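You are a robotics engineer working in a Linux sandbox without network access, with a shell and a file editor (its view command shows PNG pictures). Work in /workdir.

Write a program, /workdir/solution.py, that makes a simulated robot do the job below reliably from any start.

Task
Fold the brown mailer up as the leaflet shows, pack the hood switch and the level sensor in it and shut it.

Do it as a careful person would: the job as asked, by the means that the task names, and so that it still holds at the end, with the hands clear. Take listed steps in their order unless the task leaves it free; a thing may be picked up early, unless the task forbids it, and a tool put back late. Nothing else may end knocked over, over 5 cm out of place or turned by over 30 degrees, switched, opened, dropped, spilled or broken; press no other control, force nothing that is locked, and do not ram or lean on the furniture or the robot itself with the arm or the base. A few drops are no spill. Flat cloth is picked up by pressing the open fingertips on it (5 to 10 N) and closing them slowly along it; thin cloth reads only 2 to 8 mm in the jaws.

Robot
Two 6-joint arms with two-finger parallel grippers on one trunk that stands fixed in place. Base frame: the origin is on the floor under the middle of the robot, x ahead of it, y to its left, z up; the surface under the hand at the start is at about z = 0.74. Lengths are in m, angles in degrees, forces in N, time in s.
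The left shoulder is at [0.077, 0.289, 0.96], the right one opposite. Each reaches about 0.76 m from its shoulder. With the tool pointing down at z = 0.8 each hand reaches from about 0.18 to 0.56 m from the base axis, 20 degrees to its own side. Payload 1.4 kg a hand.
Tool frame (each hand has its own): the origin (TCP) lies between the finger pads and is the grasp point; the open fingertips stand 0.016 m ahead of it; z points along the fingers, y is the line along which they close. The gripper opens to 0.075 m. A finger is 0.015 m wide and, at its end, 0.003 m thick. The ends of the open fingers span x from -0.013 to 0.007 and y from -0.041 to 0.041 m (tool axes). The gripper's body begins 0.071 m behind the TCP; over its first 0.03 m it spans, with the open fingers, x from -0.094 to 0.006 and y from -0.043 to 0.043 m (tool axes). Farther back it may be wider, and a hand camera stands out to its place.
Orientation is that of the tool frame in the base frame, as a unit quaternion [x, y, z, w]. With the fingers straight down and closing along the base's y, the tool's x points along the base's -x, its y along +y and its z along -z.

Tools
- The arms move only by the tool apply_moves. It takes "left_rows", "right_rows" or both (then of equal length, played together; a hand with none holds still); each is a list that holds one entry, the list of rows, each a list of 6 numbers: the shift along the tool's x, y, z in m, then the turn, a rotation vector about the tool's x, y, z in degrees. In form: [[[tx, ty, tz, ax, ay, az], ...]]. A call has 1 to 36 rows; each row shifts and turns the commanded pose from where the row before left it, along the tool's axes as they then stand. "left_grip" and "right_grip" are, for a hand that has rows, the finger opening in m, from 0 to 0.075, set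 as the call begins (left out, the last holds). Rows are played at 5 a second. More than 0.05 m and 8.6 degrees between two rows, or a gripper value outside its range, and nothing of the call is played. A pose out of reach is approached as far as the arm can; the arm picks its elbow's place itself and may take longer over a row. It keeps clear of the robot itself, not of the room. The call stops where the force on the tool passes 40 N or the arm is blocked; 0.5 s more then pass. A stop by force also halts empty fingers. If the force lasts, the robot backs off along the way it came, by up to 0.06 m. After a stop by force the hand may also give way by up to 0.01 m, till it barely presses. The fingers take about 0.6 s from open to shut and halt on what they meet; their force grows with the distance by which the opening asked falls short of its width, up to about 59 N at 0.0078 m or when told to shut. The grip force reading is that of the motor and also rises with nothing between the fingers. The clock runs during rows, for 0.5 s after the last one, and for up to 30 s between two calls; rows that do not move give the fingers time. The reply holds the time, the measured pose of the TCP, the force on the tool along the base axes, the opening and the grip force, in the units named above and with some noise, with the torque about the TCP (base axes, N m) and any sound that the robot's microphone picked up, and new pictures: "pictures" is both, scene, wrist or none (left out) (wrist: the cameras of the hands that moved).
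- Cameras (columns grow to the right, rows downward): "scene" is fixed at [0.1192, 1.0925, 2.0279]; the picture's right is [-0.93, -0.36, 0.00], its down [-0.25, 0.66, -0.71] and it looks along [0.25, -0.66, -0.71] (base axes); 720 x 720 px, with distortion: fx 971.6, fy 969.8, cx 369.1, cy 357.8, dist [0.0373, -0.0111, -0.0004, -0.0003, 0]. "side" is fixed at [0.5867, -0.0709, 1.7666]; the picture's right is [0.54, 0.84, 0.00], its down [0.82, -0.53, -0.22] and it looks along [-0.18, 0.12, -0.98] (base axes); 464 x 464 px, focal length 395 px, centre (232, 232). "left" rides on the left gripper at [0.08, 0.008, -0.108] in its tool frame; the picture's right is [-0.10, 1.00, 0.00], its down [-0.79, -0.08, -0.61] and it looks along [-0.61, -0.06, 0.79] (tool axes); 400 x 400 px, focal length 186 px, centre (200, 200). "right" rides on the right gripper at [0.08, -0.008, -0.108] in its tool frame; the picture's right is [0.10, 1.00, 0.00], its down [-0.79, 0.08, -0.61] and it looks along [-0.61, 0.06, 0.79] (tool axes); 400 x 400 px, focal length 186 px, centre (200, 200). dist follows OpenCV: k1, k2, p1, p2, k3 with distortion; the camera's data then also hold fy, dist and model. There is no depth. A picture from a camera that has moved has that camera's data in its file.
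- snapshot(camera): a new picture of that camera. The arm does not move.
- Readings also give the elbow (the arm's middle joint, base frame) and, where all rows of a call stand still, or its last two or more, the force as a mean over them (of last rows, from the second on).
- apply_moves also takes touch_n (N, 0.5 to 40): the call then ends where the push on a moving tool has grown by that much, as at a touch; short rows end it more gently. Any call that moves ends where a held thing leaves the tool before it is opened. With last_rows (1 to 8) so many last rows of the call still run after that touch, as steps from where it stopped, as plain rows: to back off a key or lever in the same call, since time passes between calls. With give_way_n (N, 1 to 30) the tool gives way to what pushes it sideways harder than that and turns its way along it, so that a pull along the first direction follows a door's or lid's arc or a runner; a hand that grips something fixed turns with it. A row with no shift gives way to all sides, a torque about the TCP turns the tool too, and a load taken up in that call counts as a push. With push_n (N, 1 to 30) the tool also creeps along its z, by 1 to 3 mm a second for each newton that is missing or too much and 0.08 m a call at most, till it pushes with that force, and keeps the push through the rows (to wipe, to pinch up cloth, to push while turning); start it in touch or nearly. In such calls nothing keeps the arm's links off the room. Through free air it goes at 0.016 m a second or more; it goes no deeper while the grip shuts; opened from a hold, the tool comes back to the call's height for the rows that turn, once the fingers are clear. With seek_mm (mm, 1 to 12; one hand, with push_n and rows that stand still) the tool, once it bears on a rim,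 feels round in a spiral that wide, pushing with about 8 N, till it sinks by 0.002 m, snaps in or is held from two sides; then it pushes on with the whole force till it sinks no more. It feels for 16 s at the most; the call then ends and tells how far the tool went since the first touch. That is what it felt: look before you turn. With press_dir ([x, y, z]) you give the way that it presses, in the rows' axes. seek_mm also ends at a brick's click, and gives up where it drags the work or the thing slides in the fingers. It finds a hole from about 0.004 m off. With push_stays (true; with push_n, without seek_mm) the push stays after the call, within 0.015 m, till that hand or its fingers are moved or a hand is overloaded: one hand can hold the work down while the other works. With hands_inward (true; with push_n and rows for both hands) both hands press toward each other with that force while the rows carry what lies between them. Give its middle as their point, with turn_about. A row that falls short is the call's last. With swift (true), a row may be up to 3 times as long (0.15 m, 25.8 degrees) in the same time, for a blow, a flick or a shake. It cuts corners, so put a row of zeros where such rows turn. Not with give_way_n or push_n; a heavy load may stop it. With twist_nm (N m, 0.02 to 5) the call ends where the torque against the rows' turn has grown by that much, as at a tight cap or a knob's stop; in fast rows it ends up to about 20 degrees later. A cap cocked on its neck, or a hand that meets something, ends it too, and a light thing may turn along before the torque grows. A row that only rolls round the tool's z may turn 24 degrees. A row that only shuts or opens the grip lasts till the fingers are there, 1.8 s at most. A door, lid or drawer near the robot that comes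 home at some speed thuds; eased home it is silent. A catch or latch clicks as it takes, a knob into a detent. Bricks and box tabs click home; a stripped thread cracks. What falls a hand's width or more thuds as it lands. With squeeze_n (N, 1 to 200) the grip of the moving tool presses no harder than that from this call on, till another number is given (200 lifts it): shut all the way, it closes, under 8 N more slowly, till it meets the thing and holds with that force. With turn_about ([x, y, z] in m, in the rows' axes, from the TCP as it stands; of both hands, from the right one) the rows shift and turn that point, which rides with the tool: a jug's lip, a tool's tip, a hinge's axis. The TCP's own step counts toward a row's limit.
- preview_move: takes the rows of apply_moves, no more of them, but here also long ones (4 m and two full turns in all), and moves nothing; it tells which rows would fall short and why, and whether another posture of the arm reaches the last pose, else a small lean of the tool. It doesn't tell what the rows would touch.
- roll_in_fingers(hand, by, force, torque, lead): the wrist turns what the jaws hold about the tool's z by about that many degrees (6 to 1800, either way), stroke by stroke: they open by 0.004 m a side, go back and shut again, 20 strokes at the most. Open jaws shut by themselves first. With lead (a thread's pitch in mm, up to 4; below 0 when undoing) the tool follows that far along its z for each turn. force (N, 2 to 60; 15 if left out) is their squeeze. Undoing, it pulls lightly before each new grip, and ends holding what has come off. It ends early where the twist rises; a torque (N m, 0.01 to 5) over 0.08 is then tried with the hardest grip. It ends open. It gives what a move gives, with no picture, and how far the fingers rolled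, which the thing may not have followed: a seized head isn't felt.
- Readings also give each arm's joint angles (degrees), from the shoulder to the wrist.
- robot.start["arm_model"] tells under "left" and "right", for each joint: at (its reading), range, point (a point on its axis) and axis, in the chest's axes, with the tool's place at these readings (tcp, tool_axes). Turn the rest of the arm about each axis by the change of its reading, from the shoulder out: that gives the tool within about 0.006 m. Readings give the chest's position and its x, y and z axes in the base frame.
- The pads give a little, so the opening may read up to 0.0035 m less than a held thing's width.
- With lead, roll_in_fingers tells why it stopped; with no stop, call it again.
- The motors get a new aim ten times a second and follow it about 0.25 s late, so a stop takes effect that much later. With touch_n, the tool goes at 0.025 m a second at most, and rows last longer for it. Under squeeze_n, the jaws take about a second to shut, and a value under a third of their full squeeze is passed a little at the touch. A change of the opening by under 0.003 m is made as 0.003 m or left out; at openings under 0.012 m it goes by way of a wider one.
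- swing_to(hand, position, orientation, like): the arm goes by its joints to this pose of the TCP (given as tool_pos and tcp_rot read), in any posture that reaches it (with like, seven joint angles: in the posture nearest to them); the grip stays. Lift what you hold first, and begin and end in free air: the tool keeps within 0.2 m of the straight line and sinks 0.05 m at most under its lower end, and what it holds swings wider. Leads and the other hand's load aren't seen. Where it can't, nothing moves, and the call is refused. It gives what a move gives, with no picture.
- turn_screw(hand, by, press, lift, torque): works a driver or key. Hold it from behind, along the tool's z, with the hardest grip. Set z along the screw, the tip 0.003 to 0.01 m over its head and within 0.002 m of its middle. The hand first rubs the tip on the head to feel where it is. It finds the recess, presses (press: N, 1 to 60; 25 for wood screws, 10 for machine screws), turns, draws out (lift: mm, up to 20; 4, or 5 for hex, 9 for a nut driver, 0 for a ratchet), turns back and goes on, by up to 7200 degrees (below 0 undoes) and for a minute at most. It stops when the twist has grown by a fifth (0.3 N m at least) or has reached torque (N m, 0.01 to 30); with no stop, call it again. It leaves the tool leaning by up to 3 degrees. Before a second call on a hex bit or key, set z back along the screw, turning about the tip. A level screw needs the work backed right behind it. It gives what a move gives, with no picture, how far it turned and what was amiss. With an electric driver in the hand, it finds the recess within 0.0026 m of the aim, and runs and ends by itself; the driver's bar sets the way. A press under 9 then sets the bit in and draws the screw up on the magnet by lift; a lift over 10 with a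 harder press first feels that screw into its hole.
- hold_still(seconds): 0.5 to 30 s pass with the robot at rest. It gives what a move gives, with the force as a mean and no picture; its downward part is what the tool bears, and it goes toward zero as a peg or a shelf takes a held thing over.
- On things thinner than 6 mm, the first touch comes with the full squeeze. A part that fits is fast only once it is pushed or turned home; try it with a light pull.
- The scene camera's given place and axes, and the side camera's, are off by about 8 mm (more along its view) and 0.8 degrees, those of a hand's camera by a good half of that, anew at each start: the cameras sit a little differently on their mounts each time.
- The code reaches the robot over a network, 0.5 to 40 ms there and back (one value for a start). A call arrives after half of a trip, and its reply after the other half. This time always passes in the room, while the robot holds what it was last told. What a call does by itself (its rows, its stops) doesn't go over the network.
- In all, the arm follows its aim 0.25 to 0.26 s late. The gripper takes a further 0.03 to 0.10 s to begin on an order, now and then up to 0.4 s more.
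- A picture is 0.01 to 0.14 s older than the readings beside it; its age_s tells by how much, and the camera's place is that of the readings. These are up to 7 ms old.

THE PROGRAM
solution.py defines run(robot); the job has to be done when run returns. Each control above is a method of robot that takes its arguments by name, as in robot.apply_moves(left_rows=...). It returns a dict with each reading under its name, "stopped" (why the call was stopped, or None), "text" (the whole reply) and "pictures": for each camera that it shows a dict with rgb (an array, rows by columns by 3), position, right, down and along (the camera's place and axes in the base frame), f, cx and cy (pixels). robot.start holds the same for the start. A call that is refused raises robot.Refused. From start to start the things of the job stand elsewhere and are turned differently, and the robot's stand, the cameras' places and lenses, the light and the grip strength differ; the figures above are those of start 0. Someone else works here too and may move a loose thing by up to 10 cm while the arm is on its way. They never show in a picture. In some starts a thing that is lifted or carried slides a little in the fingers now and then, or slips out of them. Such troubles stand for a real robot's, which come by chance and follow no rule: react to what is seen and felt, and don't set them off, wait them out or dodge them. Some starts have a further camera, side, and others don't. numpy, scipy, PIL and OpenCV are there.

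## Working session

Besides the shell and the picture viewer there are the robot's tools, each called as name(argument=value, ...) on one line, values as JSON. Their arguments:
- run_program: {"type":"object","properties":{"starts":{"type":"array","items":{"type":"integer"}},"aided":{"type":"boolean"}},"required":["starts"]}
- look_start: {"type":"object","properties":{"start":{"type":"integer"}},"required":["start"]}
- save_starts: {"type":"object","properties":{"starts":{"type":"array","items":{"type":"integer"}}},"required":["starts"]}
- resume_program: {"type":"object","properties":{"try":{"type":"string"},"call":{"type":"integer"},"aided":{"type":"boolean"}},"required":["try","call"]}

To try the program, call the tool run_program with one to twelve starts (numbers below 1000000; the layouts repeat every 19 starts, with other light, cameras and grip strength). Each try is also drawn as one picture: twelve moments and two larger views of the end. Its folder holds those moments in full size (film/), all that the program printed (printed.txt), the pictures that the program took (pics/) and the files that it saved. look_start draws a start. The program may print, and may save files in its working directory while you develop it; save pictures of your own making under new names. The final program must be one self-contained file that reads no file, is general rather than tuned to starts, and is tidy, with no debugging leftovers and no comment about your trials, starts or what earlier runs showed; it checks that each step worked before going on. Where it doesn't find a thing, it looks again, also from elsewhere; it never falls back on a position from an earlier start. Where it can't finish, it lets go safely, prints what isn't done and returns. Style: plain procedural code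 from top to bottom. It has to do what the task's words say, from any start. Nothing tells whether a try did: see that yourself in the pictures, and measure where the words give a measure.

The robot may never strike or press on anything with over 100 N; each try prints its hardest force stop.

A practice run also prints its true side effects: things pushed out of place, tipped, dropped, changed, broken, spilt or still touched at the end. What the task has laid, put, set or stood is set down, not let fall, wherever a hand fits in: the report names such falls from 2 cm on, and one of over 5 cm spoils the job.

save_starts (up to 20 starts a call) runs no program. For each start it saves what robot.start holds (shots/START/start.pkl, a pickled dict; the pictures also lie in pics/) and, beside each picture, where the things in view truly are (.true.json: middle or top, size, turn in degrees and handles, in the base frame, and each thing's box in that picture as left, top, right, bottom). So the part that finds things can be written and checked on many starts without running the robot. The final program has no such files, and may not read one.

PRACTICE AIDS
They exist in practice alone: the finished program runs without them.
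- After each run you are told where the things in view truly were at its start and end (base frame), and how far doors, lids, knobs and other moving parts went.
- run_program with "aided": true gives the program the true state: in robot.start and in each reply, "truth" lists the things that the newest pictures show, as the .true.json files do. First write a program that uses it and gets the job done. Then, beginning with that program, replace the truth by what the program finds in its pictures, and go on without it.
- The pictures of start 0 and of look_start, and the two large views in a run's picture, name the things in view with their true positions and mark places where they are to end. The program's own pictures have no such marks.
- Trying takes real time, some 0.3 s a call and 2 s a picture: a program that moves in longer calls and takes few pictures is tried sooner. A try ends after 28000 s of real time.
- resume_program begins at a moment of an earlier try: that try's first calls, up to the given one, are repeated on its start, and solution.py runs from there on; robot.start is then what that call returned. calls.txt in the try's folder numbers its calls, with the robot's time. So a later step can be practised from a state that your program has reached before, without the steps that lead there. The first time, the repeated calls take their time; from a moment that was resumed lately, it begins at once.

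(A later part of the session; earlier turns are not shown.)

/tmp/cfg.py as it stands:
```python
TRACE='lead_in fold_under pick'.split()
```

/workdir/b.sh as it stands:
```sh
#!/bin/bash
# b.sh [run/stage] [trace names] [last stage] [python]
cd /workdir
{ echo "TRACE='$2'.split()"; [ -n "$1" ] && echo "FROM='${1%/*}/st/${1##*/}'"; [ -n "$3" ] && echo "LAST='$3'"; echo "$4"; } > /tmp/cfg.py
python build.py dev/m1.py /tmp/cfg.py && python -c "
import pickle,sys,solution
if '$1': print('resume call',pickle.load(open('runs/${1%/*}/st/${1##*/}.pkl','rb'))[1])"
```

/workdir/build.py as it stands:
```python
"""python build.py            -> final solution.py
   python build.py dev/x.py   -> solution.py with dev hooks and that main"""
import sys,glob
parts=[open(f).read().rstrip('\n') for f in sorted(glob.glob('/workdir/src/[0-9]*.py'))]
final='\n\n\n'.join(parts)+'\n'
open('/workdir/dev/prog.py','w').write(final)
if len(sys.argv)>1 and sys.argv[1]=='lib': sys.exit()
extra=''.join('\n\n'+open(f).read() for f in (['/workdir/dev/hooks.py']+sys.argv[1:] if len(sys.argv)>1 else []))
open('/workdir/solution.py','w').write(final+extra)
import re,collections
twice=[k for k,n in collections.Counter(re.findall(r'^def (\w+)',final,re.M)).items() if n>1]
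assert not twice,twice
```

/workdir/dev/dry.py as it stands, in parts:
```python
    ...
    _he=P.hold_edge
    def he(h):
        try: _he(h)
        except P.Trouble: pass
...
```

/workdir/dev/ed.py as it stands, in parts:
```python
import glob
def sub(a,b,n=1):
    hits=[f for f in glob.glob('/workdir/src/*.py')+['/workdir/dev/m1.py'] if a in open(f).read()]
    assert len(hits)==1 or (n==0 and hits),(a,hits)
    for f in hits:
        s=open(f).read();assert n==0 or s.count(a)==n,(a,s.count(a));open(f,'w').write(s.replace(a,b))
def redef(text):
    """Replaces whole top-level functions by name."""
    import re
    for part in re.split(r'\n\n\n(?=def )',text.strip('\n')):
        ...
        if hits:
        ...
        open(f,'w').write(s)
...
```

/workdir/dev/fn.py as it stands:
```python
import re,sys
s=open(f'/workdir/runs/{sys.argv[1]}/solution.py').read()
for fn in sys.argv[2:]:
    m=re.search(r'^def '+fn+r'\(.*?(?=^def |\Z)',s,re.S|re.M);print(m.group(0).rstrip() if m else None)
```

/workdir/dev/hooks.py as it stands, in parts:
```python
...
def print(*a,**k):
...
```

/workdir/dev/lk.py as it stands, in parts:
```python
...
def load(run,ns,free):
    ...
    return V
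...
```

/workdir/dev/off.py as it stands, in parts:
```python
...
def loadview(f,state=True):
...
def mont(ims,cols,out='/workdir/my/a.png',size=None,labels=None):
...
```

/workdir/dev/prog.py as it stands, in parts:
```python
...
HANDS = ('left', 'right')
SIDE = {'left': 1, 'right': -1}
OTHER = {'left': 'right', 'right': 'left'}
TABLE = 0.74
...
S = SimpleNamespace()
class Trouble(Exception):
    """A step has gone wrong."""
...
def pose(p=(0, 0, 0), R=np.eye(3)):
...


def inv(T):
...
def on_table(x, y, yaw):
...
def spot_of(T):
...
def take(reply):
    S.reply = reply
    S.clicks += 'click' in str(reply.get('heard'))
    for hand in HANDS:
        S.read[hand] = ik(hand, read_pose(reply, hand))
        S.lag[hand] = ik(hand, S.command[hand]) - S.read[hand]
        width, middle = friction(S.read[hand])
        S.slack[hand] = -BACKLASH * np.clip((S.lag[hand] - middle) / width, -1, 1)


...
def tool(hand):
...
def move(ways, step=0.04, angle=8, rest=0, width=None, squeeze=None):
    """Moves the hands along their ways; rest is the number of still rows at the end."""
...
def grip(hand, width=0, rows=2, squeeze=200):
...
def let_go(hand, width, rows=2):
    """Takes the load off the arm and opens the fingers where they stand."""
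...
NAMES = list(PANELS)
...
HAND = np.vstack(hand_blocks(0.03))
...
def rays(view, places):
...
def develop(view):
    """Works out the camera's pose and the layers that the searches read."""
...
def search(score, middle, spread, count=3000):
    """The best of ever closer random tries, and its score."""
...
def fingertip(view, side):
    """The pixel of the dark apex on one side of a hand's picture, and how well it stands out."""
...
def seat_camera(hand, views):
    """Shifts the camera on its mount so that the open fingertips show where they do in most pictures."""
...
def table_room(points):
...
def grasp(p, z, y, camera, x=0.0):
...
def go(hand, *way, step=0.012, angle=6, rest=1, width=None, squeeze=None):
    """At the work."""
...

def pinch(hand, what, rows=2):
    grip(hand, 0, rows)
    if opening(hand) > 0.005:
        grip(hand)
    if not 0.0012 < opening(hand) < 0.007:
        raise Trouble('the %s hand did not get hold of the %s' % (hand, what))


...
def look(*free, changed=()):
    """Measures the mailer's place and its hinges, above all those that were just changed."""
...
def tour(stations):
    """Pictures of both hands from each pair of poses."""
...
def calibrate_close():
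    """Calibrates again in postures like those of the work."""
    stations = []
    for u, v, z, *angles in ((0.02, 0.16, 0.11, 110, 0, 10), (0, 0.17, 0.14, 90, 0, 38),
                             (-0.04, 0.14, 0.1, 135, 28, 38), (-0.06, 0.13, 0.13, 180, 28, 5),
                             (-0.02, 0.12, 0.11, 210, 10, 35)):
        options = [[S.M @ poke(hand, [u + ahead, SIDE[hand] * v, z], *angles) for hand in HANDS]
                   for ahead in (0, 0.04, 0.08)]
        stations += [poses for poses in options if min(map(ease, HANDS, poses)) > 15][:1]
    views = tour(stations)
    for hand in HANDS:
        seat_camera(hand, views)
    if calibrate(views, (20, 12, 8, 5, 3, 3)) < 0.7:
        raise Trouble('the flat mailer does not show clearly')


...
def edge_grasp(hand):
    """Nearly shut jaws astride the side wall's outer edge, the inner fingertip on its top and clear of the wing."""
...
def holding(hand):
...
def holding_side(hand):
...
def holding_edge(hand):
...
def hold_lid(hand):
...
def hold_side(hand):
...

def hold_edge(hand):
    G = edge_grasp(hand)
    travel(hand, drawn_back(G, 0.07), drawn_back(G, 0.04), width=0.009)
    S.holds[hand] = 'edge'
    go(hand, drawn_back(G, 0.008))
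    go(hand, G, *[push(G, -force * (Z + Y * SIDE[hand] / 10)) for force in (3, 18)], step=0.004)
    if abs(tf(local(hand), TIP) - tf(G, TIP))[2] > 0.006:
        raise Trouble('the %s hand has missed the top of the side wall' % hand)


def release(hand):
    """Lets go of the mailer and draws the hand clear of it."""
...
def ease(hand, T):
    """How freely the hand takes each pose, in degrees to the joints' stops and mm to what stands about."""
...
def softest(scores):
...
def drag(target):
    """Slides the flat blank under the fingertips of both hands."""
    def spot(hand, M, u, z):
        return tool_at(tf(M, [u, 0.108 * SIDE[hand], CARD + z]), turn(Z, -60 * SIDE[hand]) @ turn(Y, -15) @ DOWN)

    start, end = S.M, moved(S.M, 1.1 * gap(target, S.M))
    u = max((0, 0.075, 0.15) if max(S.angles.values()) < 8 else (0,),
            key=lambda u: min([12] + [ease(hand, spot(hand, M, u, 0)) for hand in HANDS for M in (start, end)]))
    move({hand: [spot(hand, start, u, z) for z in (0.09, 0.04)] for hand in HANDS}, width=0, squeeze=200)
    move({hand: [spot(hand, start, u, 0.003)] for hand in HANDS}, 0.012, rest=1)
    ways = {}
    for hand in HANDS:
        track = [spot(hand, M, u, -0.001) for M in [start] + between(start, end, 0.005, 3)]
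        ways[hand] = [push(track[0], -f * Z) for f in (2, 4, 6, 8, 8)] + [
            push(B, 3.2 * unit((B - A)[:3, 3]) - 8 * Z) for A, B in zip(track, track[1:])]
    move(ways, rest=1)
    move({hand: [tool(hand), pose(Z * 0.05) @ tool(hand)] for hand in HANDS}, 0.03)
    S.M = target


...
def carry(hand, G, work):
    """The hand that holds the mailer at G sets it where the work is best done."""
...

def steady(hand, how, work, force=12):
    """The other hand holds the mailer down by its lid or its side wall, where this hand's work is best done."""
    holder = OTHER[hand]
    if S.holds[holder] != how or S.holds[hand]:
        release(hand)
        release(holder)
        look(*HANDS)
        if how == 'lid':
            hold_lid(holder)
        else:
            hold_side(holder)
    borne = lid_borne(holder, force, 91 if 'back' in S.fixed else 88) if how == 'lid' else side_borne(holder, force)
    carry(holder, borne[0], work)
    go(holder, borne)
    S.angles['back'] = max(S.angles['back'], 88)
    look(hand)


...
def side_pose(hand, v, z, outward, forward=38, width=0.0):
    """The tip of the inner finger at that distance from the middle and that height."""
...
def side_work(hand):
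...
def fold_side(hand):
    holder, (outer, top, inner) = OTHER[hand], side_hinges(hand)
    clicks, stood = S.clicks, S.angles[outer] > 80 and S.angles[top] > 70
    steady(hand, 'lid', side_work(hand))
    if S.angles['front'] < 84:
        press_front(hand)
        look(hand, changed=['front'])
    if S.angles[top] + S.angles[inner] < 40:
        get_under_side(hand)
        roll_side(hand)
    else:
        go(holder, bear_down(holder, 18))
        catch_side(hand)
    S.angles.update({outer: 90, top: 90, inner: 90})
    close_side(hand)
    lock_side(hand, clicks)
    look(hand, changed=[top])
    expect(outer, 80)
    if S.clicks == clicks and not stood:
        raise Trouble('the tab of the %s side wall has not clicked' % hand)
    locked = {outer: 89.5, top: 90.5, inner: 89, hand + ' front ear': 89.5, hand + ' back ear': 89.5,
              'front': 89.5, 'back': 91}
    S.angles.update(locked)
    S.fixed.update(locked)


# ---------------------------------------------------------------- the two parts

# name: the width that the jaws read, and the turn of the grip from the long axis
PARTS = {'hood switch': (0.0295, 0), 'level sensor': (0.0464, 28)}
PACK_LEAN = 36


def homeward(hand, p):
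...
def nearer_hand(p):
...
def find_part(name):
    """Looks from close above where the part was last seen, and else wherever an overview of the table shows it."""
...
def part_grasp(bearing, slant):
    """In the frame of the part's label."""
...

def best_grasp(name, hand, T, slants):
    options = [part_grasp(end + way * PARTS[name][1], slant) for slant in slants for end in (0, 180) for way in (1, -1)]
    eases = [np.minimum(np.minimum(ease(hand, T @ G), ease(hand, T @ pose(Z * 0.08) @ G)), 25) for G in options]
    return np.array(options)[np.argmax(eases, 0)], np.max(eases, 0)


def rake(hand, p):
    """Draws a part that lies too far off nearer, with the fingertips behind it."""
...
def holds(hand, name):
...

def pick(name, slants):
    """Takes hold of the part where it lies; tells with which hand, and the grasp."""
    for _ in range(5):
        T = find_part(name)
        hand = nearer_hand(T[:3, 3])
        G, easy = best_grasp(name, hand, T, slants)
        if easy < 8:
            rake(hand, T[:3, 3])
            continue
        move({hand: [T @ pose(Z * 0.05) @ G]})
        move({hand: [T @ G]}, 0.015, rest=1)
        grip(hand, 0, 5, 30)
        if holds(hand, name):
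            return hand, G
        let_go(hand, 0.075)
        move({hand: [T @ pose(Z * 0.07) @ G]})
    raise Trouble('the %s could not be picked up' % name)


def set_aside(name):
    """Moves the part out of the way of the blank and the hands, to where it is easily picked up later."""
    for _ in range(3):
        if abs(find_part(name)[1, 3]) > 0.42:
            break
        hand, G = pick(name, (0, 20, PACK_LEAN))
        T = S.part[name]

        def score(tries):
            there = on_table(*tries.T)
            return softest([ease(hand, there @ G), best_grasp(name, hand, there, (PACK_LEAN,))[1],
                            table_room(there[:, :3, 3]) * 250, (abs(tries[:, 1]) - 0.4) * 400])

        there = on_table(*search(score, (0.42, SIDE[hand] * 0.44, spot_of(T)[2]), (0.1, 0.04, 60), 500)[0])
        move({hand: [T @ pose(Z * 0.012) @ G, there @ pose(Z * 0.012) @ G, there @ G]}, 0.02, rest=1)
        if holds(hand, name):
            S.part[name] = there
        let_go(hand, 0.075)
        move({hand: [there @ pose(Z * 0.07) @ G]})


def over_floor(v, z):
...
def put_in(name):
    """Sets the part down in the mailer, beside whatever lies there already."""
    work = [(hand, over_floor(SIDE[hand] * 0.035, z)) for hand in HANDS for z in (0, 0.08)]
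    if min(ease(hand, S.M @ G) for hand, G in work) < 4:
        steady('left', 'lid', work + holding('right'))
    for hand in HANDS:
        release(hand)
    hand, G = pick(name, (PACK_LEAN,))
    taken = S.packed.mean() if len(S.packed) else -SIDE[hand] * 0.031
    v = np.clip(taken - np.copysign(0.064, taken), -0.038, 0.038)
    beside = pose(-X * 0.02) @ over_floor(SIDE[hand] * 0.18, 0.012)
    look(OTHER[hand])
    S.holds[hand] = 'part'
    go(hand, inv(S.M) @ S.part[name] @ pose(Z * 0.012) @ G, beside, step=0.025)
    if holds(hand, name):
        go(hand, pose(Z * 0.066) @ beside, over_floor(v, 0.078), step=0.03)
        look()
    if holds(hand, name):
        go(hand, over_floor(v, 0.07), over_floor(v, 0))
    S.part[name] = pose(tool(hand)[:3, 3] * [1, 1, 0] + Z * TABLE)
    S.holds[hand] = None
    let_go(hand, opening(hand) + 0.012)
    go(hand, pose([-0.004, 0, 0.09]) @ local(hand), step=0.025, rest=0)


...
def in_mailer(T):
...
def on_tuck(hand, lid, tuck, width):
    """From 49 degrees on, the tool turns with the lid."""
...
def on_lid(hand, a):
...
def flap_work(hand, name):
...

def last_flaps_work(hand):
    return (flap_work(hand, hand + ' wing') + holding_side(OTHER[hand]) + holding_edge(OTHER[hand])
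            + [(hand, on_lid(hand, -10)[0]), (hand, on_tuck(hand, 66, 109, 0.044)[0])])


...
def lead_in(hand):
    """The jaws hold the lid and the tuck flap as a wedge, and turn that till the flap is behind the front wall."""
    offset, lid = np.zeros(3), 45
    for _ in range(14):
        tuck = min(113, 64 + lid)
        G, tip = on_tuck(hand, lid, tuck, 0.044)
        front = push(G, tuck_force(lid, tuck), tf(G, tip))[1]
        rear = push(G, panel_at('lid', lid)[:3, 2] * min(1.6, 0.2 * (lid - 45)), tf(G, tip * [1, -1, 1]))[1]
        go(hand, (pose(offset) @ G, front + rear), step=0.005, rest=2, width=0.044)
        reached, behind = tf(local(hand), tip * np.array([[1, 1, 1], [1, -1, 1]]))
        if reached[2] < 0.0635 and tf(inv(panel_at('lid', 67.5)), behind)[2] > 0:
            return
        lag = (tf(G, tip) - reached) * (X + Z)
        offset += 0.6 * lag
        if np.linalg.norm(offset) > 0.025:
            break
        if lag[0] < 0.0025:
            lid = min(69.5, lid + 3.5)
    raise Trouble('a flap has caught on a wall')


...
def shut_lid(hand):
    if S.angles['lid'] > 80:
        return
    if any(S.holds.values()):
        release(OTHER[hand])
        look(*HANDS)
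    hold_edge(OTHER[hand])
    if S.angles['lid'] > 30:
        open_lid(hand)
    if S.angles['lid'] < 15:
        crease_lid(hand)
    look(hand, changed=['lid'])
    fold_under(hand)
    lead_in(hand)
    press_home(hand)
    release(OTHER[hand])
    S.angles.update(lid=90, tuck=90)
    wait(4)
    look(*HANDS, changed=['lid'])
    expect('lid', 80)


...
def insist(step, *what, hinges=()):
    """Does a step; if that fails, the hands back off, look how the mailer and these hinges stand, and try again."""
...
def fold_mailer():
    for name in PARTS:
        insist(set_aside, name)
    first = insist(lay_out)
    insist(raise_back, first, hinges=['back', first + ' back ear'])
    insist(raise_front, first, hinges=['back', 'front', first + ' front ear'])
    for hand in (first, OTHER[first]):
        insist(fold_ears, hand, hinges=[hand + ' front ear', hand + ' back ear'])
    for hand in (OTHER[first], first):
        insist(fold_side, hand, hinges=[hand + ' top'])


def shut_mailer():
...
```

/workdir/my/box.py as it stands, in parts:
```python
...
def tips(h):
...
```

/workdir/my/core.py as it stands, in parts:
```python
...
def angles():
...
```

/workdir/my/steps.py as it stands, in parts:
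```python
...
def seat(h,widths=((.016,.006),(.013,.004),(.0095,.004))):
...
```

```bash
cd /workdir && cp -r src src_v1 && PYTHONPATH=dev python - <<'E'
from ed import *
sub('''    views = tour(stations)
    for hand in HANDS:
        seat_camera(hand, views)
''','''    S.angles, views = dict.fromkeys(NAMES, 0.0), tour(stations)
    for hand in HANDS:
        seat_camera(hand, views)
''')
sub('''    """Calibrates again in postures like those of the work."""''','''    """Calibrates again in postures like those of the work; the blank still lies quite flat."""''')
sub('''PACK_LEAN = 36
''','''PACK_LEAN = 36
ANY_LEAN = (0, 20, PACK_LEAN)
''')
redef('''def best_grasp(name, hand, T, slants):
    options = [part_grasp(end + way * PARTS[name][1], slant) for slant in slants for end in (0, 180) for way in (1, -1)]
    eases = [np.minimum(grasp_ease(hand, T @ G), 25) for G in options]
    return np.array(options)[np.argmax(eases, 0)], np.max(eases, 0)
''')
sub('''def best_grasp(''','''def grasp_ease(hand, T):
    """The ease of grasps and of lifting from them; the hand stays over the table, as furniture may stand beside it."""
    outermost = T[..., :3, 3] + (T[..., 1, :3] @ HAND.T * SIDE[hand]).max(-1, keepdims=True) * SIDE[hand] * Y
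    return np.min([ease(hand, T), ease(hand, pose(Z * 0.08) @ T), 12 + 300 * table_room(outermost)], 0)


def best_grasp(''')
redef('''def pick(name, slants):
    """Takes hold of the part; tells with which hand, and the grasp. One that lies awkwardly is first laid better."""
    for _ in range(6):
        T = find_part(name)
        if 'back' in S.fixed and in_mailer(T):
            raise Trouble('the %s seems to lie in the mailer already' % name)
        hand = nearer_hand(T[:3, 3])
        G, easy = best_grasp(name, hand, T, slants)
        if easy < 5 and slants != ANY_LEAN:
            lay_aside(name)
        elif easy < 5 and np.linalg.norm(homeward(hand, T[:3, 3])) > 0.45:
            rake(hand, T[:3, 3])
        else:
            move({hand: [T @ pose(Z * 0.05) @ G]})
            move({hand: eased_down(T @ G)}, 0.015, rest=1)
            grip(hand, 0, 5, 30)
            if holds(hand, name):
                return hand, G
            let_go(hand, 0.075)
            move({hand: [T @ pose(Z * 0.07) @ G]})
    raise Trouble('the %s could not be picked up' % name)
''')
redef('''def set_aside(name):
    """Gets the part out of the way of the blank and the hands."""
    for _ in range(3):
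        if abs(find_part(name)[1, 3]) > 0.41:
            return
        lay_aside(name)
    raise Trouble('the %s is still in the way' % name)
''')
sub('''def set_aside(''','''def lay_aside(name):
    """Lays the part well to the side, where it is easily picked up for packing."""
    hand, G = pick(name, ANY_LEAN)
    T = S.part[name]

    def score(tries):
        there = on_table(*tries.T)
        return softest([grasp_ease(hand, there @ G), best_grasp(name, hand, there, (PACK_LEAN,))[1],
                        table_room(there[:, :3, 3]) * 250, (abs(tries[:, 1]) - 0.4) * 400])

    there = on_table(*search(score, (0.42, SIDE[hand] * 0.45, spot_of(T)[2]), (0.1, 0.03, 80), 500)[0])
    move({hand: [T @ pose(Z * 0.012) @ G] + eased_down(there @ G)}, 0.02, rest=1)
    if holds(hand, name):
        S.part[name] = there
    let_go(hand, 0.075)
    move({hand: [there @ pose(Z * 0.07) @ G]})


def set_aside(''')
sub('''    if holds(hand, name):
        go(hand, over_floor(v, 0.07), over_floor(v, 0))
    S.part[name] = pose(tool(hand)[:3, 3] * [1, 1, 0] + Z * TABLE)
''','''    S.part[name] = pose(tool(hand)[:3, 3] * [1, 1, 0] + Z * TABLE)
    if holds(hand, name):
        go(hand, over_floor(v, 0.07), *eased_down(over_floor(v, 0)))
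''')
sub('''    if min(ease(hand, S.M @ G) for hand, G in work) < 4:
        steady('left', 'lid', work + holding('right'))
    for hand in HANDS:
        release(hand)
''','''    for hand in HANDS:
        release(hand)
    fetch(work, 4)
''')
sub('''def pinch(''','''def eased_down(T):
    """The last of the way down to a pose, slow enough for a soft touch."""
    return [pose(Z * z) @ T for z in (0.012, 0.008, 0.004, 0)]


def pinch(''')
sub('''move({hand: [spot(hand, start, u, 0.003)] for hand in HANDS}, 0.012, rest=1)''','''move({hand: eased_down(spot(hand, start, u, 0.003)) for hand in HANDS}, 0.012, rest=1)''')
sub('''def steady(''','''def least_ease(work):
    return min(ease(hand, S.M @ G) for hand, G in work)


def fetch(work, enough=0):
    """If the mailer stands out of reach for this work, the hand that best gets hold of it brings it nearer."""
    if least_ease(work) < enough:
        grips = [(take_hold, poses(hand)) for hand in HANDS
                 for take_hold, poses in ((hold_side, holding_side), (hold_lid, holding))
                 if take_hold is hold_side or S.angles[hand + ' wing'] < 15]
        take_hold, poses = max(grips, key=lambda option: least_ease(option[1]))
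        hand, G = poses[0]
        take_hold(hand)
        carry(hand, G, work + poses)
        release(hand)
        look(*HANDS)


def steady(''')
sub('''        if how == 'lid':
            hold_lid(holder)
        else:
            hold_side(holder)
''','''        if how == 'lid':
            fetch(holding(holder))
            hold_lid(holder)
        else:
            fetch(holding_side(holder))
            hold_side(holder)
''')
sub('''        grips = [(take_hold, poses(hand)) for hand in HANDS
                 for take_hold, poses in ((hold_side, holding_side), (hold_lid, holding))
                 if take_hold is hold_side or S.angles[hand + ' wing'] < 15]
''','''        grips = [(hold_side, holding_side(hand)) for hand in HANDS if hand + ' top' in S.fixed]
        grips += [(hold_lid, holding(hand)) for hand in HANDS if S.angles[hand + ' wing'] < 15 or not grips]
''')
sub('''def hold_edge(hand):
    G = edge_grasp(hand)
''','''def hold_edge(hand, G):
''')
sub('''    hold_edge(OTHER[hand])
''','''    if S.angles['lid'] < 15:
        fetch(lid_work(hand))
    hold_edge(OTHER[hand], edge_grasp(OTHER[hand]))
''')
redef('''def last_flaps_work(hand):
    return flap_work(hand, hand + ' wing') + holding_side(OTHER[hand]) + lid_work(hand)
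''')
sub('''def last_flaps_work(''','''def lid_work(hand):
    return holding_edge(OTHER[hand]) + [(hand, on_lid(hand, -10)[0]), (hand, on_tuck(hand, 66, 109, 0.044)[0])]


def last_flaps_work(''')
sub('''    for _ in range(14):
        tuck''','''    for steps in range(14):
        tuck''')
sub('''behind)[2] > 0:''','''behind)[2] > min(0, 9 - steps) / 1000:''')
sub('''    S.fixed.update(locked)
''','''    S.fixed.update(locked)


def seat_tab(hand):
    """The tab clicks as it enters its slot; this presses it right home."""
    steady(hand, 'lid', side_work(hand))
    hold_edge(hand, side_pose(hand, 0.0865, 0.0565, 40))
    release(hand)
''')
sub('''        insist(fold_side, hand, hinges=[hand + ' top'])
''','''        insist(fold_side, hand, hinges=[hand + ' top'])
        insist(seat_tab, hand)
''')
E
sed -i 's/def he(h):/def he(h,G):/; s/try: _he(h)/try: _he(h,G)/' dev/dry.py
./b.sh "" "" "" "
_f=fetch
def fetch(work,enough=0):
    if least_ease(work)<enough+5: print('fetch',D.stage,round(least_ease(work),1))
    _f(work,enough)
_l=lay_aside
def lay_aside(name):
    a=spot_of(S.part[name]);_l(name);T=S.part[name];print(' lay',D.stage,a.round(2),spot_of(T).round(2),round(best_grasp(name,nearer_hand(T[:3,3]),T,(36,))[1]))
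" && time python dev/dry.py 0 1 2 3 4 5 6 7 8 9 10 11 12 13 14 15 16 17 18 2>&1 | grep -v "^The mailer" | cut -c1-330
```

```text
start 0
 lay asideh [  0.49   0.3  -63.  ] [ 0.41  0.48 16.18] 25
 lay asidel [  0.55  -0.33 -83.  ] [  0.5   -0.48 -50.  ] 25
722s out:drag[26, 75, 28, 222, 217] packl:put_in[19, 77, 34, 229, 239] wingl:views_of[26, 3, 103, 340, 255] wingl:steady[25, 3, 160, 477, 315] wingl:crack[26, 3, 101, 278, 285] wingl:sweep[18, 3, 132, 422, 260] wingl:stroke[26, 3, 93, 406, 272] wingl:fold_wing[26, 3, 88, 392, 281] lidl:views_of[23, 81, 27, 277, 187]
start 1
 lay asideh [   0.5     0.08 -116.  ] [  0.44   0.45 179.81] 21
709s out:drag[25, 24, 27, 223, 165] backl:views_of[18, 64, 25, 255, 229] wingr:views_of[26, 3, 102, 340, 159] wingr:steady[25, 3, 159, 475, 229] wingr:crack[26, 3, 101, 278, 187] wingr:sweep[18, 3, 138, 422, 163] wingr:stroke[26, 3, 93, 406, 173] wingr:fold_wing[26, 3, 88, 392, 187] lidr:views_of[23, 81, 27, 277, 240]
start 2
 lay asideh [   0.63    0.28 -123.  ] [   0.52    0.48 -160.03] 25
 lay asidel [   0.44   -0.33 -134.  ] [   0.35   -0.48 -157.97] 25
724s out:drag[0, 66, 32, 221, 178] wingr:views_of[26, 3, 102, 340, 208] wingr:steady[25, 3, 159, 475, 287] wingr:crack[26, 3, 101, 278, 265] wingr:sweep[18, 3, 138, 422, 222] wingr:stroke[26, 3, 93, 406, 249] wingr:fold_wing[26, 3, 88, 392, 255] lidr:views_of[23, 81, 27, 277, 265]
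start 3
 lay asideh [  0.49   0.36 -81.  ] [  0.4    0.48 -70.25] 25
 lay asidel [  0.46  -0.3  -89.  ] [  0.4   -0.48 -92.17] 25
728s out:drag[18, 44, 29, 222, 193] packl:put_in[18, 74, 31, 226, 251] wingl:views_of[26, 3, 106, 340, 280] wingl:steady[25, 3, 150, 472, 310] wingl:crack[26, 3, 101, 278, 277] wingl:sweep[20, 3, 127, 417, 248] wingl:stroke[25, 3, 93, 406, 263] wingl:fold_wing[24, 3, 88, 392, 268] lidl:views_of[23, 73, 27, 277, 192]
start 4
 lay asideh [  0.44   0.31 -85.  ] [  0.34   0.48 -71.27] 25
 lay asidel [  0.44  -0.32 -68.  ] [  0.41  -0.48 -85.79] 25
726s out:drag[26, 24, 28, 223, 174] backl:views_of[18, 64, 25, 255, 208] wingr:views_of[26, 2, 106, 340, 212] wingr:steady[25, 2, 149, 471, 206] wingr:crack[26, 2, 101, 278, 212] wingr:sweep[20, 2, 132, 417, 212] wingr:stroke[25, 2, 93, 406, 212] wingr:fold_wing[24, 2, 88, 392, 212]
start 5
 lay asideh [  0.51   0.28 -94.  ] [  0.42   0.48 -57.44] 25
 lay asidel [   0.36   -0.32 -127.  ] [   0.35   -0.48 -158.45] 25
726s out:drag[30, 19, 27, 224, 176] backr:views_of[18, 62, 24, 255, 221] packl:put_in[18, 55, 31, 226, 157] wingl:views_of[26, 3, 106, 340, 187] wingl:steady[25, 3, 150, 472, 216] wingl:crack[26, 3, 101, 278, 183] wingl:sweep[20, 3, 127, 417, 154] wingl:stroke[25, 3, 93, 406, 170] wingl:fold_wing[24, 3, 88, 392, 175]
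start 6
 lay asidel [  0.6  -0.2 -77. ] [  0.51  -0.47 -28.21] 25
709s out:drag[5, 69, 28, 221, 179] packl:put_in[18, 77, 31, 226, 247] wingl:views_of[26, 3, 103, 340, 247] wingl:steady[25, 3, 159, 476, 280] wingl:crack[26, 3, 101, 278, 260] wingl:sweep[19, 3, 132, 422, 217] wingl:stroke[26, 3, 93, 406, 244] wingl:fold_wing[26, 3, 88, 392, 250] lidl:views_of[23, 82, 25, 276, 262]
start 7
 lay asideh [  0.56   0.36 -69.  ] [ 0.47  0.48 11.  ] 25
 lay asidel [   0.52   -0.23 -107.  ] [   0.45   -0.48 -162.28] 25
721s out:drag[15, 64, 25, 221, 124] packl:put_in[18, 77, 31, 226, 240] wingl:views_of[26, 2, 106, 340, 240] wingl:steady[25, 2, 150, 471, 272] wingl:crack[26, 2, 101, 278, 250] wingl:sweep[19, 2, 127, 417, 206] wingl:stroke[25, 2, 93, 406, 232] wingl:fold_wing[24, 2, 88, 392, 240]
start 8
 lay asideh [  0.29   0.32 -94.  ] [  0.34   0.48 -67.29] 25
 lay asidel [   0.37   -0.28 -117.  ] [   0.35   -0.48 -176.77] 25
728s out:drag[32, 26, 33, 226, 193] backl:views_of[18, 61, 25, 255, 201] wingr:views_of[26, 3, 102, 340, 108] wingr:steady[25, 3, 159, 475, 174] wingr:crack[26, 3, 101, 278, 144] wingr:sweep[18, 3, 138, 422, 115] wingr:stroke[26, 3, 93, 406, 128] wingr:fold_wing[26, 3, 88, 392, 133] lidr:views_of[23, 81, 27, 277, 66]
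start 9
 lay asideh [   0.57    0.15 -113.  ] [  0.47   0.45 -89.99] 24
712s out:drag[11, 69, 27, 221, 191] wingr:views_of[25, 2, 103, 340, 210] wingr:steady[24, 2, 161, 477, 287] wingr:crack[25, 2, 101, 278, 265] wingr:sweep[18, 2, 137, 422, 222] wingr:stroke[25, 2, 93, 406, 248] wingr:fold_wing[25, 2, 88, 392, 253]
start 10
 lay asideh [   0.5     0.24 -106.  ] [   0.42    0.48 -134.98] 25
 lay asidel [  0.46  -0.35 -88.  ] [  0.38  -0.48 -89.64] 25
725s out:drag[13, 18, 26, 222, 165] backl:views_of[18, 64, 25, 254, 258] wingr:views_of[26, 3, 102, 340, 218] wingr:steady[25, 3, 159, 475, 248] wingr:crack[26, 3, 101, 278, 240] wingr:sweep[18, 3, 138, 422, 218] wingr:stroke[26, 3, 93, 406, 224] wingr:fold_wing[26, 3, 88, 392, 245] lidr:views_of[23, 81, 27, 277, 117]
start 11
 lay asideh [  0.54   0.18 -87.  ] [ 0.5   0.46 -7.04] 25
709s out:drag[9, 53, 26, 223, 191] wingr:views_of[26, 3, 106, 340, 279] wingr:steady[25, 3, 149, 471, 294] wingr:crack[26, 3, 101, 278, 271] wingr:sweep[20, 3, 132, 417, 243] wingr:stroke[25, 3, 93, 406, 258] wingr:fold_wing[24, 3, 88, 392, 268]
start 12
 lay asideh [  0.34   0.39 -66.  ] [  0.33   0.48 -68.55] 25
 lay asidel [  0.4   -0.22 -98.  ] [   0.46   -0.46 -160.69] 25
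724s out:drag[26, 53, 25, 224, 133] backr:views_of[15, 52, 23, 254, 192] tabl:hold_edge[19, 3, 100, 458, 135] packl:put_in[18, 77, 31, 226, 110] wingl:views_of[26, 3, 106, 340, 93] wingl:steady[25, 3, 142, 455, 177] wingl:crack[26, 3, 101, 278, 138] wingl:sweep[20, 3, 127, 417, 99] wingl:stroke[25, 3, 93, 406, 118] wingl:fold_wi
start 13
 lay asideh [  0.4    0.36 -58.  ] [  0.39   0.48 -26.53] 25
 lay asidel [  0.44  -0.24 -94.  ] [  0.42  -0.48 -83.45] 25
721s out:drag[32, 30, 30, 225, 215] backl:views_of[15, 63, 25, 255, 222] wingr:views_of[26, 3, 102, 340, 160] wingr:steady[25, 3, 159, 475, 222] wingr:crack[26, 3, 101, 278, 191] wingr:sweep[18, 3, 138, 422, 165] wingr:stroke[26, 3, 93, 406, 179] wingr:fold_wing[26, 3, 88, 392, 187] lidr:views_of[23, 81, 27, 277, 95]
start 14
 lay asideh [  0.5    0.39 -83.  ] [  0.38   0.48 -52.99] 25
 lay asidel [  0.46  -0.23 -83.  ] [  0.37  -0.47 -11.19] 25
725s out:drag[13, 31, 26, 223, 227] packl:put_in[18, 55, 31, 226, 254] wingl:views_of[26, 2, 106, 340, 301] wingl:steady[25, 2, 150, 472, 299] wingl:crack[26, 2, 101, 278, 287] wingl:sweep[20, 2, 127, 417, 261] wingl:stroke[25, 2, 93, 406, 273] wingl:fold_wing[24, 2, 88, 392, 289] lidl:views_of[23, 73, 27, 277, 174]
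start 15
 lay asideh [  0.44   0.27 -98.  ] [  0.36   0.48 -68.67] 25
 lay asidel [   0.29   -0.33 -116.  ] [   0.34   -0.48 -177.72] 25
725s out:drag[22, 61, 31, 223, 139] backl:views_of[15, 63, 24, 254, 237] wingr:views_of[26, 2, 102, 340, 105] wingr:steady[25, 2, 160, 477, 178] wingr:crack[26, 2, 101, 278, 157] wingr:sweep[18, 2, 138, 422, 114] wingr:stroke[26, 2, 93, 406, 136] wingr:fold_wing[26, 2, 88, 392, 142] lidr:views_of[23, 81, 27, 277, 121]
start 16
 lay asideh [  0.4    0.28 -93.  ] [  0.34   0.48 -77.06] 25
 lay asidel [   0.28   -0.33 -116.  ] [   0.32   -0.48 -161.6 ] 25
728s out:drag[29, 48, 29, 225, 139] backr:views_of[18, 63, 25, 254, 165] tabr:hold_edge[26, 4, 99, 456, 158] wingl:views_of[19, 3, 105, 342, 160] wingl:steady[28, 3, 142, 446, 158] wingl:crack[30, 3, 102, 286, 142] wingl:sweep[12, 3, 136, 424, 122] wingl:stroke[17, 3, 99, 407, 122] wingl:fold_wing[15, 3, 91, 392, 135]
start 17
 lay asideh [  0.27   0.34 -92.  ] [  0.35   0.48 -80.09] 25
 lay asidel [   0.4    -0.22 -101.  ] [  0.48  -0.44 179.  ] 15
735s asideh:park[2, 103, 172, 329, 219] out:drag[27, 37, 31, 225, 144] backl:views_of[18, 58, 21, 252, 120] wingr:views_of[19, 4, 102, 347, 149] wingr:steady[24, 4, 113, 394, 162] wingr:crack[7, 4, 94, 286, 160] wingr:sweep[1, 4, 137, 431, 143] wingr:stroke[11, 4, 104, 407, 149] wingr:fold_wing[12, 4, 91, 393, 155]
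start 18
 lay asideh [  0.31   0.27 -56.  ] [ 0.43  0.46 -4.03] 25
 lay asidel [  0.41  -0.36 -89.  ] [  0.33  -0.48 -97.17] 25
723s out:drag[16, 27, 34, 223, 58] backl:views_of[18, 53, 23, 254, 179] wingl:views_of[26, 2, 106, 340, 141] wingl:steady[25, 2, 152, 470, 162] wingl:crack[26, 2, 101, 279, 127] wingl:sweep[18, 2, 128, 417, 96] wingl:stroke[23, 2, 95, 406, 112] wingl:fold_wing[22, 2, 88, 392, 118] lidl:views_of[25, 66, 28, 276, 45]
real	4m11.774s
user	3m58.556s
sys	0m13.257s
```

```bash
cd /workdir && PYTHONPATH=dev python - <<'E'
from ed import *
redef('''def grasp_ease(hand, T):
    """The ease of grasps and of lifting from them; the hand stays over the table, as furniture may stand beside it."""
    outermost = T[..., :3, 3] + (T[..., 1, :3] @ HAND.T * SIDE[hand]).max(-1, keepdims=True) * SIDE[hand] * Y
    return np.min([ease(hand, T), ease(hand, pose(Z * 0.08) @ T), 12 + 300 * table_room(outermost),
                   55 - 60 * abs(outermost[..., 1])], 0)
''')
sub('''[np.minimum(grasp_ease(hand, T @ G), 25) for G in options]''','''[grasp_ease(hand, T @ G) for G in options]''')
sub('''(abs(tries[:, 1]) - 0.4) * 400])''','''(abs(tries[:, 1]) - 0.39) * 500])''')
sub('''(0.1, 0.03, 80)''','''(0.1, 0.02, 80)''')
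E
./b.sh "" "" "asidel" "
_l=lay_aside
def lay_aside(name):
    a=spot_of(S.part[name]);_l(name);T=S.part[name];h=nearer_hand(T[:3,3]);G,e=best_grasp(name,h,T,(36,));print(' lay',name[0],spot_of(T).round(2),round(e),abs(tf(T@G,HAND)[:,1]).max().round(2),end='')
" && time python dev/dry.py 0 1 2 3 4 5 6 7 8 9 10 11 12 13 14 15 16 17 18 2>&1 | grep -v "^start" | cut -c1-200; ./b.sh "" "seat_tab"
```

```text
 lay h [0.5  0.45 0.03] 25 0.5 lay l [   0.49   -0.45 -117.91] 26 0.4937s
 lay h [  0.44   0.44 179.97] 25 0.4925s
 lay h [   0.52    0.45 -179.97] 25 0.5 lay l [   0.43   -0.45 -152.06] 25 0.535s
 lay h [   0.42    0.45 -161.  ] 25 0.5 lay l [   0.48   -0.45 -117.98] 26 0.4937s
 lay h [ 0.39  0.45 -5.  ] 25 0.5 lay l [   0.45   -0.45 -117.99] 26 0.4937s
 lay h [  0.42   0.45 -14.  ] 24 0.51 lay l [   0.41   -0.45 -152.01] 25 0.536s
 lay l [  0.52  -0.45 -28.06] 25 0.4923s
 lay h [0.5  0.45 0.06] 25 0.5 lay l [   0.5    -0.45 -152.03] 25 0.536s
 lay h [   0.42    0.45 -174.  ] 25 0.5 lay l [   0.4    -0.45 -152.  ] 25 0.535s
 lay h [  0.48   0.44 -89.59] 26 0.4826s
 lay h [  0.44   0.45 -90.  ] 26 0.49 lay l [   0.44   -0.45 -118.04] 26 0.4938s
 lay h [ 0.5   0.45 -7.  ] 25 0.523s
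 lay h [ 0.37  0.45 -0.01] 25 0.5 lay l [   0.46   -0.44 -118.69] 26 0.4839s
 lay h [ 0.41  0.45 -0.1 ] 25 0.5 lay l [   0.48   -0.45 -118.01] 26 0.4938s
 lay h [ 0.41  0.45 -3.  ] 25 0.5 lay l [   0.42   -0.45 -117.97] 26 0.4939s
 lay h [  0.42   0.45 -18.  ] 24 0.52 lay l [  0.49  -0.45 -36.  ] 25 0.538s
 lay h [   0.39    0.45 -173.  ] 25 0.5 lay l [  0.4   -0.45 -36.  ] 25 0.536s
 lay h [   0.39    0.45 -172.  ] 25 0.5 lay l [  0.45  -0.43 -28.53] 18 0.4838s asideh:park[2, 103, 172, 329, 219]
 lay h [  0.42   0.44 -12.05] 25 0.5 lay l [   0.42   -0.45 -118.01] 26 0.4935s
real	0m10.396s
user	0m10.500s
sys	0m0.083s
```

```bash
cd /workdir && cat src/60_walls.py; python dev/fn.py 123_start136 in_room local poke
```

```text
# ---------------------------------------------------------------- the back and the front wall

KEEP = 0.61


def tipped(a):
    return about(*HINGES['base'], a)


def ear_lifter(side, a):
    """One fingertip on the back wall and one beyond its ear, turned about the first; and that point."""
    out = Y * SIDE[side]
    p = X * 0.073 + out * 0.078 + Z * 0.002
    return about(p, np.cross(out, Z), a) @ grasp(p + out * 0.027, lean((-X, 8)), out, -X, 0.004), p


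def wall_lifter(hand, a):
    """One fingertip on the side wall and one behind the raised ear, turned about the back wall's hinge."""
    out = Y * SIDE[hand]
    hinge = HINGES['back'][0] + out * 0.0992
    return about(hinge, -Y, a - 1.5) @ grasp(hinge + [0.0275, 0, 0.0006], lean((out, 8)), X, out, 0.0048), hinge


def ear_grasp(hand, wall, a, ear):
    away, out, name = PANELS[wall][1], Y * SIDE[hand], '%s %s ear' % (hand, wall)
    G = grasp(away * 0.069 + out * 0.117 + Z * MID, -away - 1.3 * out, Z, out)
    return panel(name, {wall: a, name: ear}) @ G


def ear_give(a):
    """The ear is bent outward as its wall goes over, which keeps the hand off the side wall."""
    return np.interp(a, [88, 120, 145, 153], [0, -12, -21, -32])


def bend_work(hand):
    G = ear_grasp(hand, 'back', 42, 26)
    return ([(hand, G), (hand, pose(Z * 0.03) @ drawn_back(G, 0.05)), (hand, ear_grasp(hand, 'back', 155, -30))]
            + holding(OTHER[hand]))


def back_work(hand):
    """Levering the wall turns the blank a little."""
    return ([(OTHER[hand], ear_lifter(hand, a)[0]) for a in (0, 38)]
            + [(hand, wall_lifter(hand, a)[0]) for a in (0, 48)]
            + [(who, pose(R=turn(Z, -3 * SIDE[hand])) @ G) for who, G in bend_work(hand)])


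def front_work(hand):
    return ([(OTHER[hand], tipped(a) @ lid_grasp(OTHER[hand], 85)) for a in (0, 30)]
            + [(hand, tipped(b) @ ear_grasp(hand, 'front', a - b, ear_give(a)))
               for a, b in ((48, 30), (70, 0), (155, 0))])


def lift_ear(side):
    """Catches the edge of the flat back ear with the far hand and bends it up a little."""
    hand, out = OTHER[side], Y * SIDE[side]
    G, p = ear_lifter(side, -2)

    def lifting(a):
        return push(ear_lifter(side, a)[0], -24 * Z - 5 * out, p, np.cross(out, Z) * np.clip(a / 100, 0, 0.1))

    press(hand, G, 0.066, 24, p, 0.02)
    go(hand, lifting(-2), rest=5, width=0.02, squeeze=11)
    go(hand, *map(lifting, np.linspace(3, 36, 8)), angle=1.8, rest=0)
    let_go(hand, opening(hand) + 0.016)
    go(hand, pose(Z * 0.015 + out * 0.004) @ ear_lifter(side, 29)[0], pose(Z * 0.06) @ ear_lifter(side, 12)[0],
       step=0.025, rest=0)
    S.angles[side + ' back ear'] = 14


def lift_back(hand):
    """Levers the back wall through the first stiffness of its crease, by the rear edge of the raised ear."""
    G, hinge = wall_lifter(hand, 0)

    def lifting(a, torque):
        return push(wall_lifter(hand, a)[0], -10 * Z, hinge, -Y * torque)

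    press(hand, G, 0.069, 4, hinge, 0.035)
    grip(hand, 0.02, 4, 25)
    go(hand, *[lifting(a, min(0.38, a * 0.032)) for a in range(0, 49, 6)], angle=3.1, rest=0)
    wait(4)
    go(hand, lifting(25, 0), angle=4)
    let_go(hand, 0.06)
    go(hand, drawn_back(local(hand), 0.05), step=0.025, rest=0)
    S.angles['back'] = 22


def pinch_ear(hand, wall, start, ear, tilt, width):
    """Takes the ear by its faces, the hand turned as if the wall and the ear had risen to these angles."""
    G = tipped(tilt) @ ear_grasp(hand, wall, start - tilt, ear)
    now = tipped(tilt) @ ear_grasp(hand, wall, S.angles[wall], S.angles['%s %s ear' % (hand, wall)])
    G[:3, 3] += (tf(now, TIP) - tf(G, TIP)) * (1 if tilt else 0.5)
    travel(hand, pose(Z * 0.03) @ drawn_back(G, 0.05), drawn_back(G, 0.04), width=width)
    go(hand, G)
    pinch(hand, wall + ' ear')
    S.angles['%s %s ear' % (hand, wall)] = ear


def bend(hand, wall, start, tilt, top=151):
    """Bends the wall by its ear far past upright, since the card springs back, and eases it back again."""
    name, away = '%s %s ear' % (hand, wall), PANELS[wall][1]
    first, ear, rest = S.angles[wall], S.angles[name], KEEP * (top - 10)
    hinge, axis = HINGES[wall][0] + Y * SIDE[hand] * 0.085, HINGES[wall][1]

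    def bent(a, ear, tilt, torque):
        down = 7 * min(1, torque / 0.3) * (1 - tilt / 45) + max(0, torque - 0.38) * 25
        return push(tipped(tilt) @ ear_grasp(hand, wall, a - tilt, ear), -down * Z, hinge, axis * torque)

    def need(a):
        return np.clip(0.03 * (a - first), 0, 0.38) + np.interp(a, [134, 146], [0, 0.2])

    def rising(a):
        return bent(a, ear_give(a) + np.interp(a, [start, max(100, start + 5)], [ear, 0]),
                    np.interp(a, [start, start + 22], [tilt, 0]), need(a))

    go(hand, *map(rising, np.linspace(start, top, 28)), step=0.025, rest=3)
    aim = top
    for _ in range(3):
        face = local(hand)[:3, 1] * ear_grasp(hand, wall, 0, 0)[2, 1]
        short = top - np.degrees(np.arctan2(-face @ away, face[2])) % 360
        if short < 1:
            break
        aim += min(short, 5)
        go(hand, rising(aim), rest=3)
    wait(5)
    go(hand, *[bent(a, min(-8, ear_give(a)), 0, need(top) * (a - rest) / (top - rest))
               for a in np.linspace(top, rest, 9)[1:]], step=0.025, angle=8)
    let_go(hand, 0.028)
    go(hand, drawn_back(local(hand), 0.04), pose(Z * 0.03) @ drawn_back(local(hand), 0.08), step=0.025, rest=0)
    S.angles.update({wall: rest, name: -5, '%s %s ear' % (OTHER[hand], wall): -11})


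def raise_back(hand):
    ear = hand + ' back ear'
    if S.angles['back'] < 12:
        slide(back_work(hand), 6)
        if S.angles[ear] < 10:
            park(hand)
            lift_ear(hand)
            travel(OTHER[hand], watch_pose(OTHER[hand]))
            look(*HANDS, changed=[ear])
            expect(ear, 7)
        lift_back(hand)
        look(hand, changed=['back'])
        expect('back', 12)
    if S.angles['back'] < 70:
        if min(ease(who, S.M @ G) for who, G in bend_work(hand)) < 4:
            slide(bend_work(hand), 5)
        start = max(42, S.angles['back'])
        pinch_ear(hand, 'back', start, np.interp(start, [42, 70], [26, 10]), 0, 0.04)
        bend(hand, 'back', start, 0)
        S.angles[hand + ' wing'] = -24
        look(hand, changed=['back', hand + ' wing'])
        expect('back', 70)


def raise_front(hand):
    """The hand on the lid tips the mailer, so that the other can take the flat front wall by an ear."""
    holder, back, tilt = OTHER[hand], S.angles['back'], 0

    def tipping(a):
        return push(tipped(a) @ lid_grasp(holder, back), -3 * Z, X * 0.049)

    if S.angles['front'] > 70:
        return
    steady(hand, 'lid', front_work(hand), 8)
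    if S.angles['front'] < 30:
        go(holder, *map(tipping, (0, 10, 20, 30)), step=0.025, angle=5)
        S.angles.update(base=22, back=back - 7)
        look(changed=['base'])
        expect('base', 12)
        tilt = S.angles['base']
    start = max(48, S.angles['front'])
    pinch_ear(hand, 'front', start, 0, tilt, 0.05)
    go(holder, *[tipping(a) for a in (20, 10) if tilt], lid_borne(holder, 14, back + 2), step=0.025)
    S.angles.update(base=0, back=back + 5)
    bend(hand, 'front', start, tilt)
    look(hand, changed=['front'])
    expect('front', 70)
def in_room(place):
    G, wrench = place if isinstance(place, tuple) else (place, np.zeros(6))
    return S.M @ G, (wrench.reshape(2, 3) @ S.M[:3, :3].T).ravel()
def local(hand):
    return inv(S.M) @ tool(hand)
def poke(hand, p, bearing, forward, outward):
    """Shut fingers at p that lean toward the front wall and the hand's own side, the camera on that bearing."""
    z, camera = lean((-X, forward), (Y * SIDE[hand], outward)), np.r_[cs(bearing * SIDE[hand]), 0]
    return grasp(p, z, np.cross(z, camera), camera, TIP[0])
```

```bash
cd /workdir && python - <<'E'
import glob,pickle,numpy as np
seen={}
for f in sorted(glob.glob('runs/1[12]*/st/back*.pkl')):
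    d=pickle.load(open(f,'rb'))[0]
    if 'tips' in d: seen[f.split('/')[1][9:]]=d['tips']
for s,t in seen.items():
    print(s,*['%d/%d'%((np.linalg.norm(np.array(x)-np.median(x,0),axis=1)<.0015).sum(),len(x)) for x in t.values()],end=' | ')
E
```

```text
101 3/5 6/6 | 102 5/6 5/5 | 103 3/5 5/6 | 85 5/5 4/4 | 86 4/4 6/6 | 88 5/6 4/5 | 92 4/4 5/5 | 93 4/5 6/6 | 95 6/6 7/7 | 96 4/4 5/6 | 97 1/1 5/5 | 98 5/7 6/6 | 100 6/7 5/5 | 104 5/5 5/6 | 107 3/4 5/6 | 112 4/6 6/6 | 116 4/4 7/7 | 120 5/5 4/4 | 87 5/5 5/5 | 89 3/5 6/6 | 90 4/6 3/3 | 91 6/6 4/5 | 94 4/5 4/5 | 99 5/6 6/7 | 136 5/6 5/6 | 142 5/5 3/4 | 
```

```bash
cd /workdir && grep -c grasp_ease src/70_parts.py && cat > /tmp/t.py <<'E'
exec(open('/workdir/dev/off.py').read())
run='121_start97';st,n0,_=pickle.load(open(glob.glob(f'/workdir/runs/{run}/st/back*.pkl')[0],'rb'))
vs=[v for v in (loadview(f) for f in sorted(glob.glob(f'/workdir/runs/{run}/v/*.pkl')) if int(f[-8:-4])<=n0) if v.camera=='left'];vs=vs[:3]+vs[-5:];vars(S).update(st);ims=[]
for v in vs:
    develop(v);tips=np.array([fingertip(v,s) for s in(-1,1)]);a,b=rays(v,tips)@(v.pose@inv(S.seat['left']))[:3,:3]
    d=np.linalg.lstsq(np.c_[-a,b],Y*.0796,rcond=None)[0];print(v.n,tips.ravel().round(1),round(np.linalg.norm(np.c_[-a,b]@d-Y*.0796)*1000,2),np.c_[a,b]@d*500)
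    im=cv2.resize(v.rgb[120:240,100:300],None,fx=1.6,fy=1.6)
    for t in tips: cv2.circle(im,tuple(np.int32((t-[100,120])*1.6).tolist()),2,(255,0,0),-1)
    ims.append(im)
mont(ims,4,'/tmp/tips.png')
E
python /tmp/t.py
```

```text
3
2 [145.  182.6 246.4 168. ] 4.58 [-72.903 -10.823 125.594]
5 [145.  181.9 247.7 171.7] 1.22 [-73.432 -10.29  124.164]
8 [139.6 176.1 247.7 171.9] 3.58 [-68.05  -11.582 119.436]
59 [140.3 163.8 246.7 171.2] 12.16 [-64.574 -11.139 122.939]
62 [121.7 152.6 247.5 172.5] 18.93 [-50.252 -14.219 103.078]
65 [145.5 181.9 247.5 171.7] 1.3 [-73.868 -10.248 124.935]
68 [145.5 181.7 247.2 171.7] 1.13 [-74.117 -10.368 125.511]
71 [145.6 181.7 247.5 171.9] 0.93 [-73.997 -10.235 125.17 ]
```

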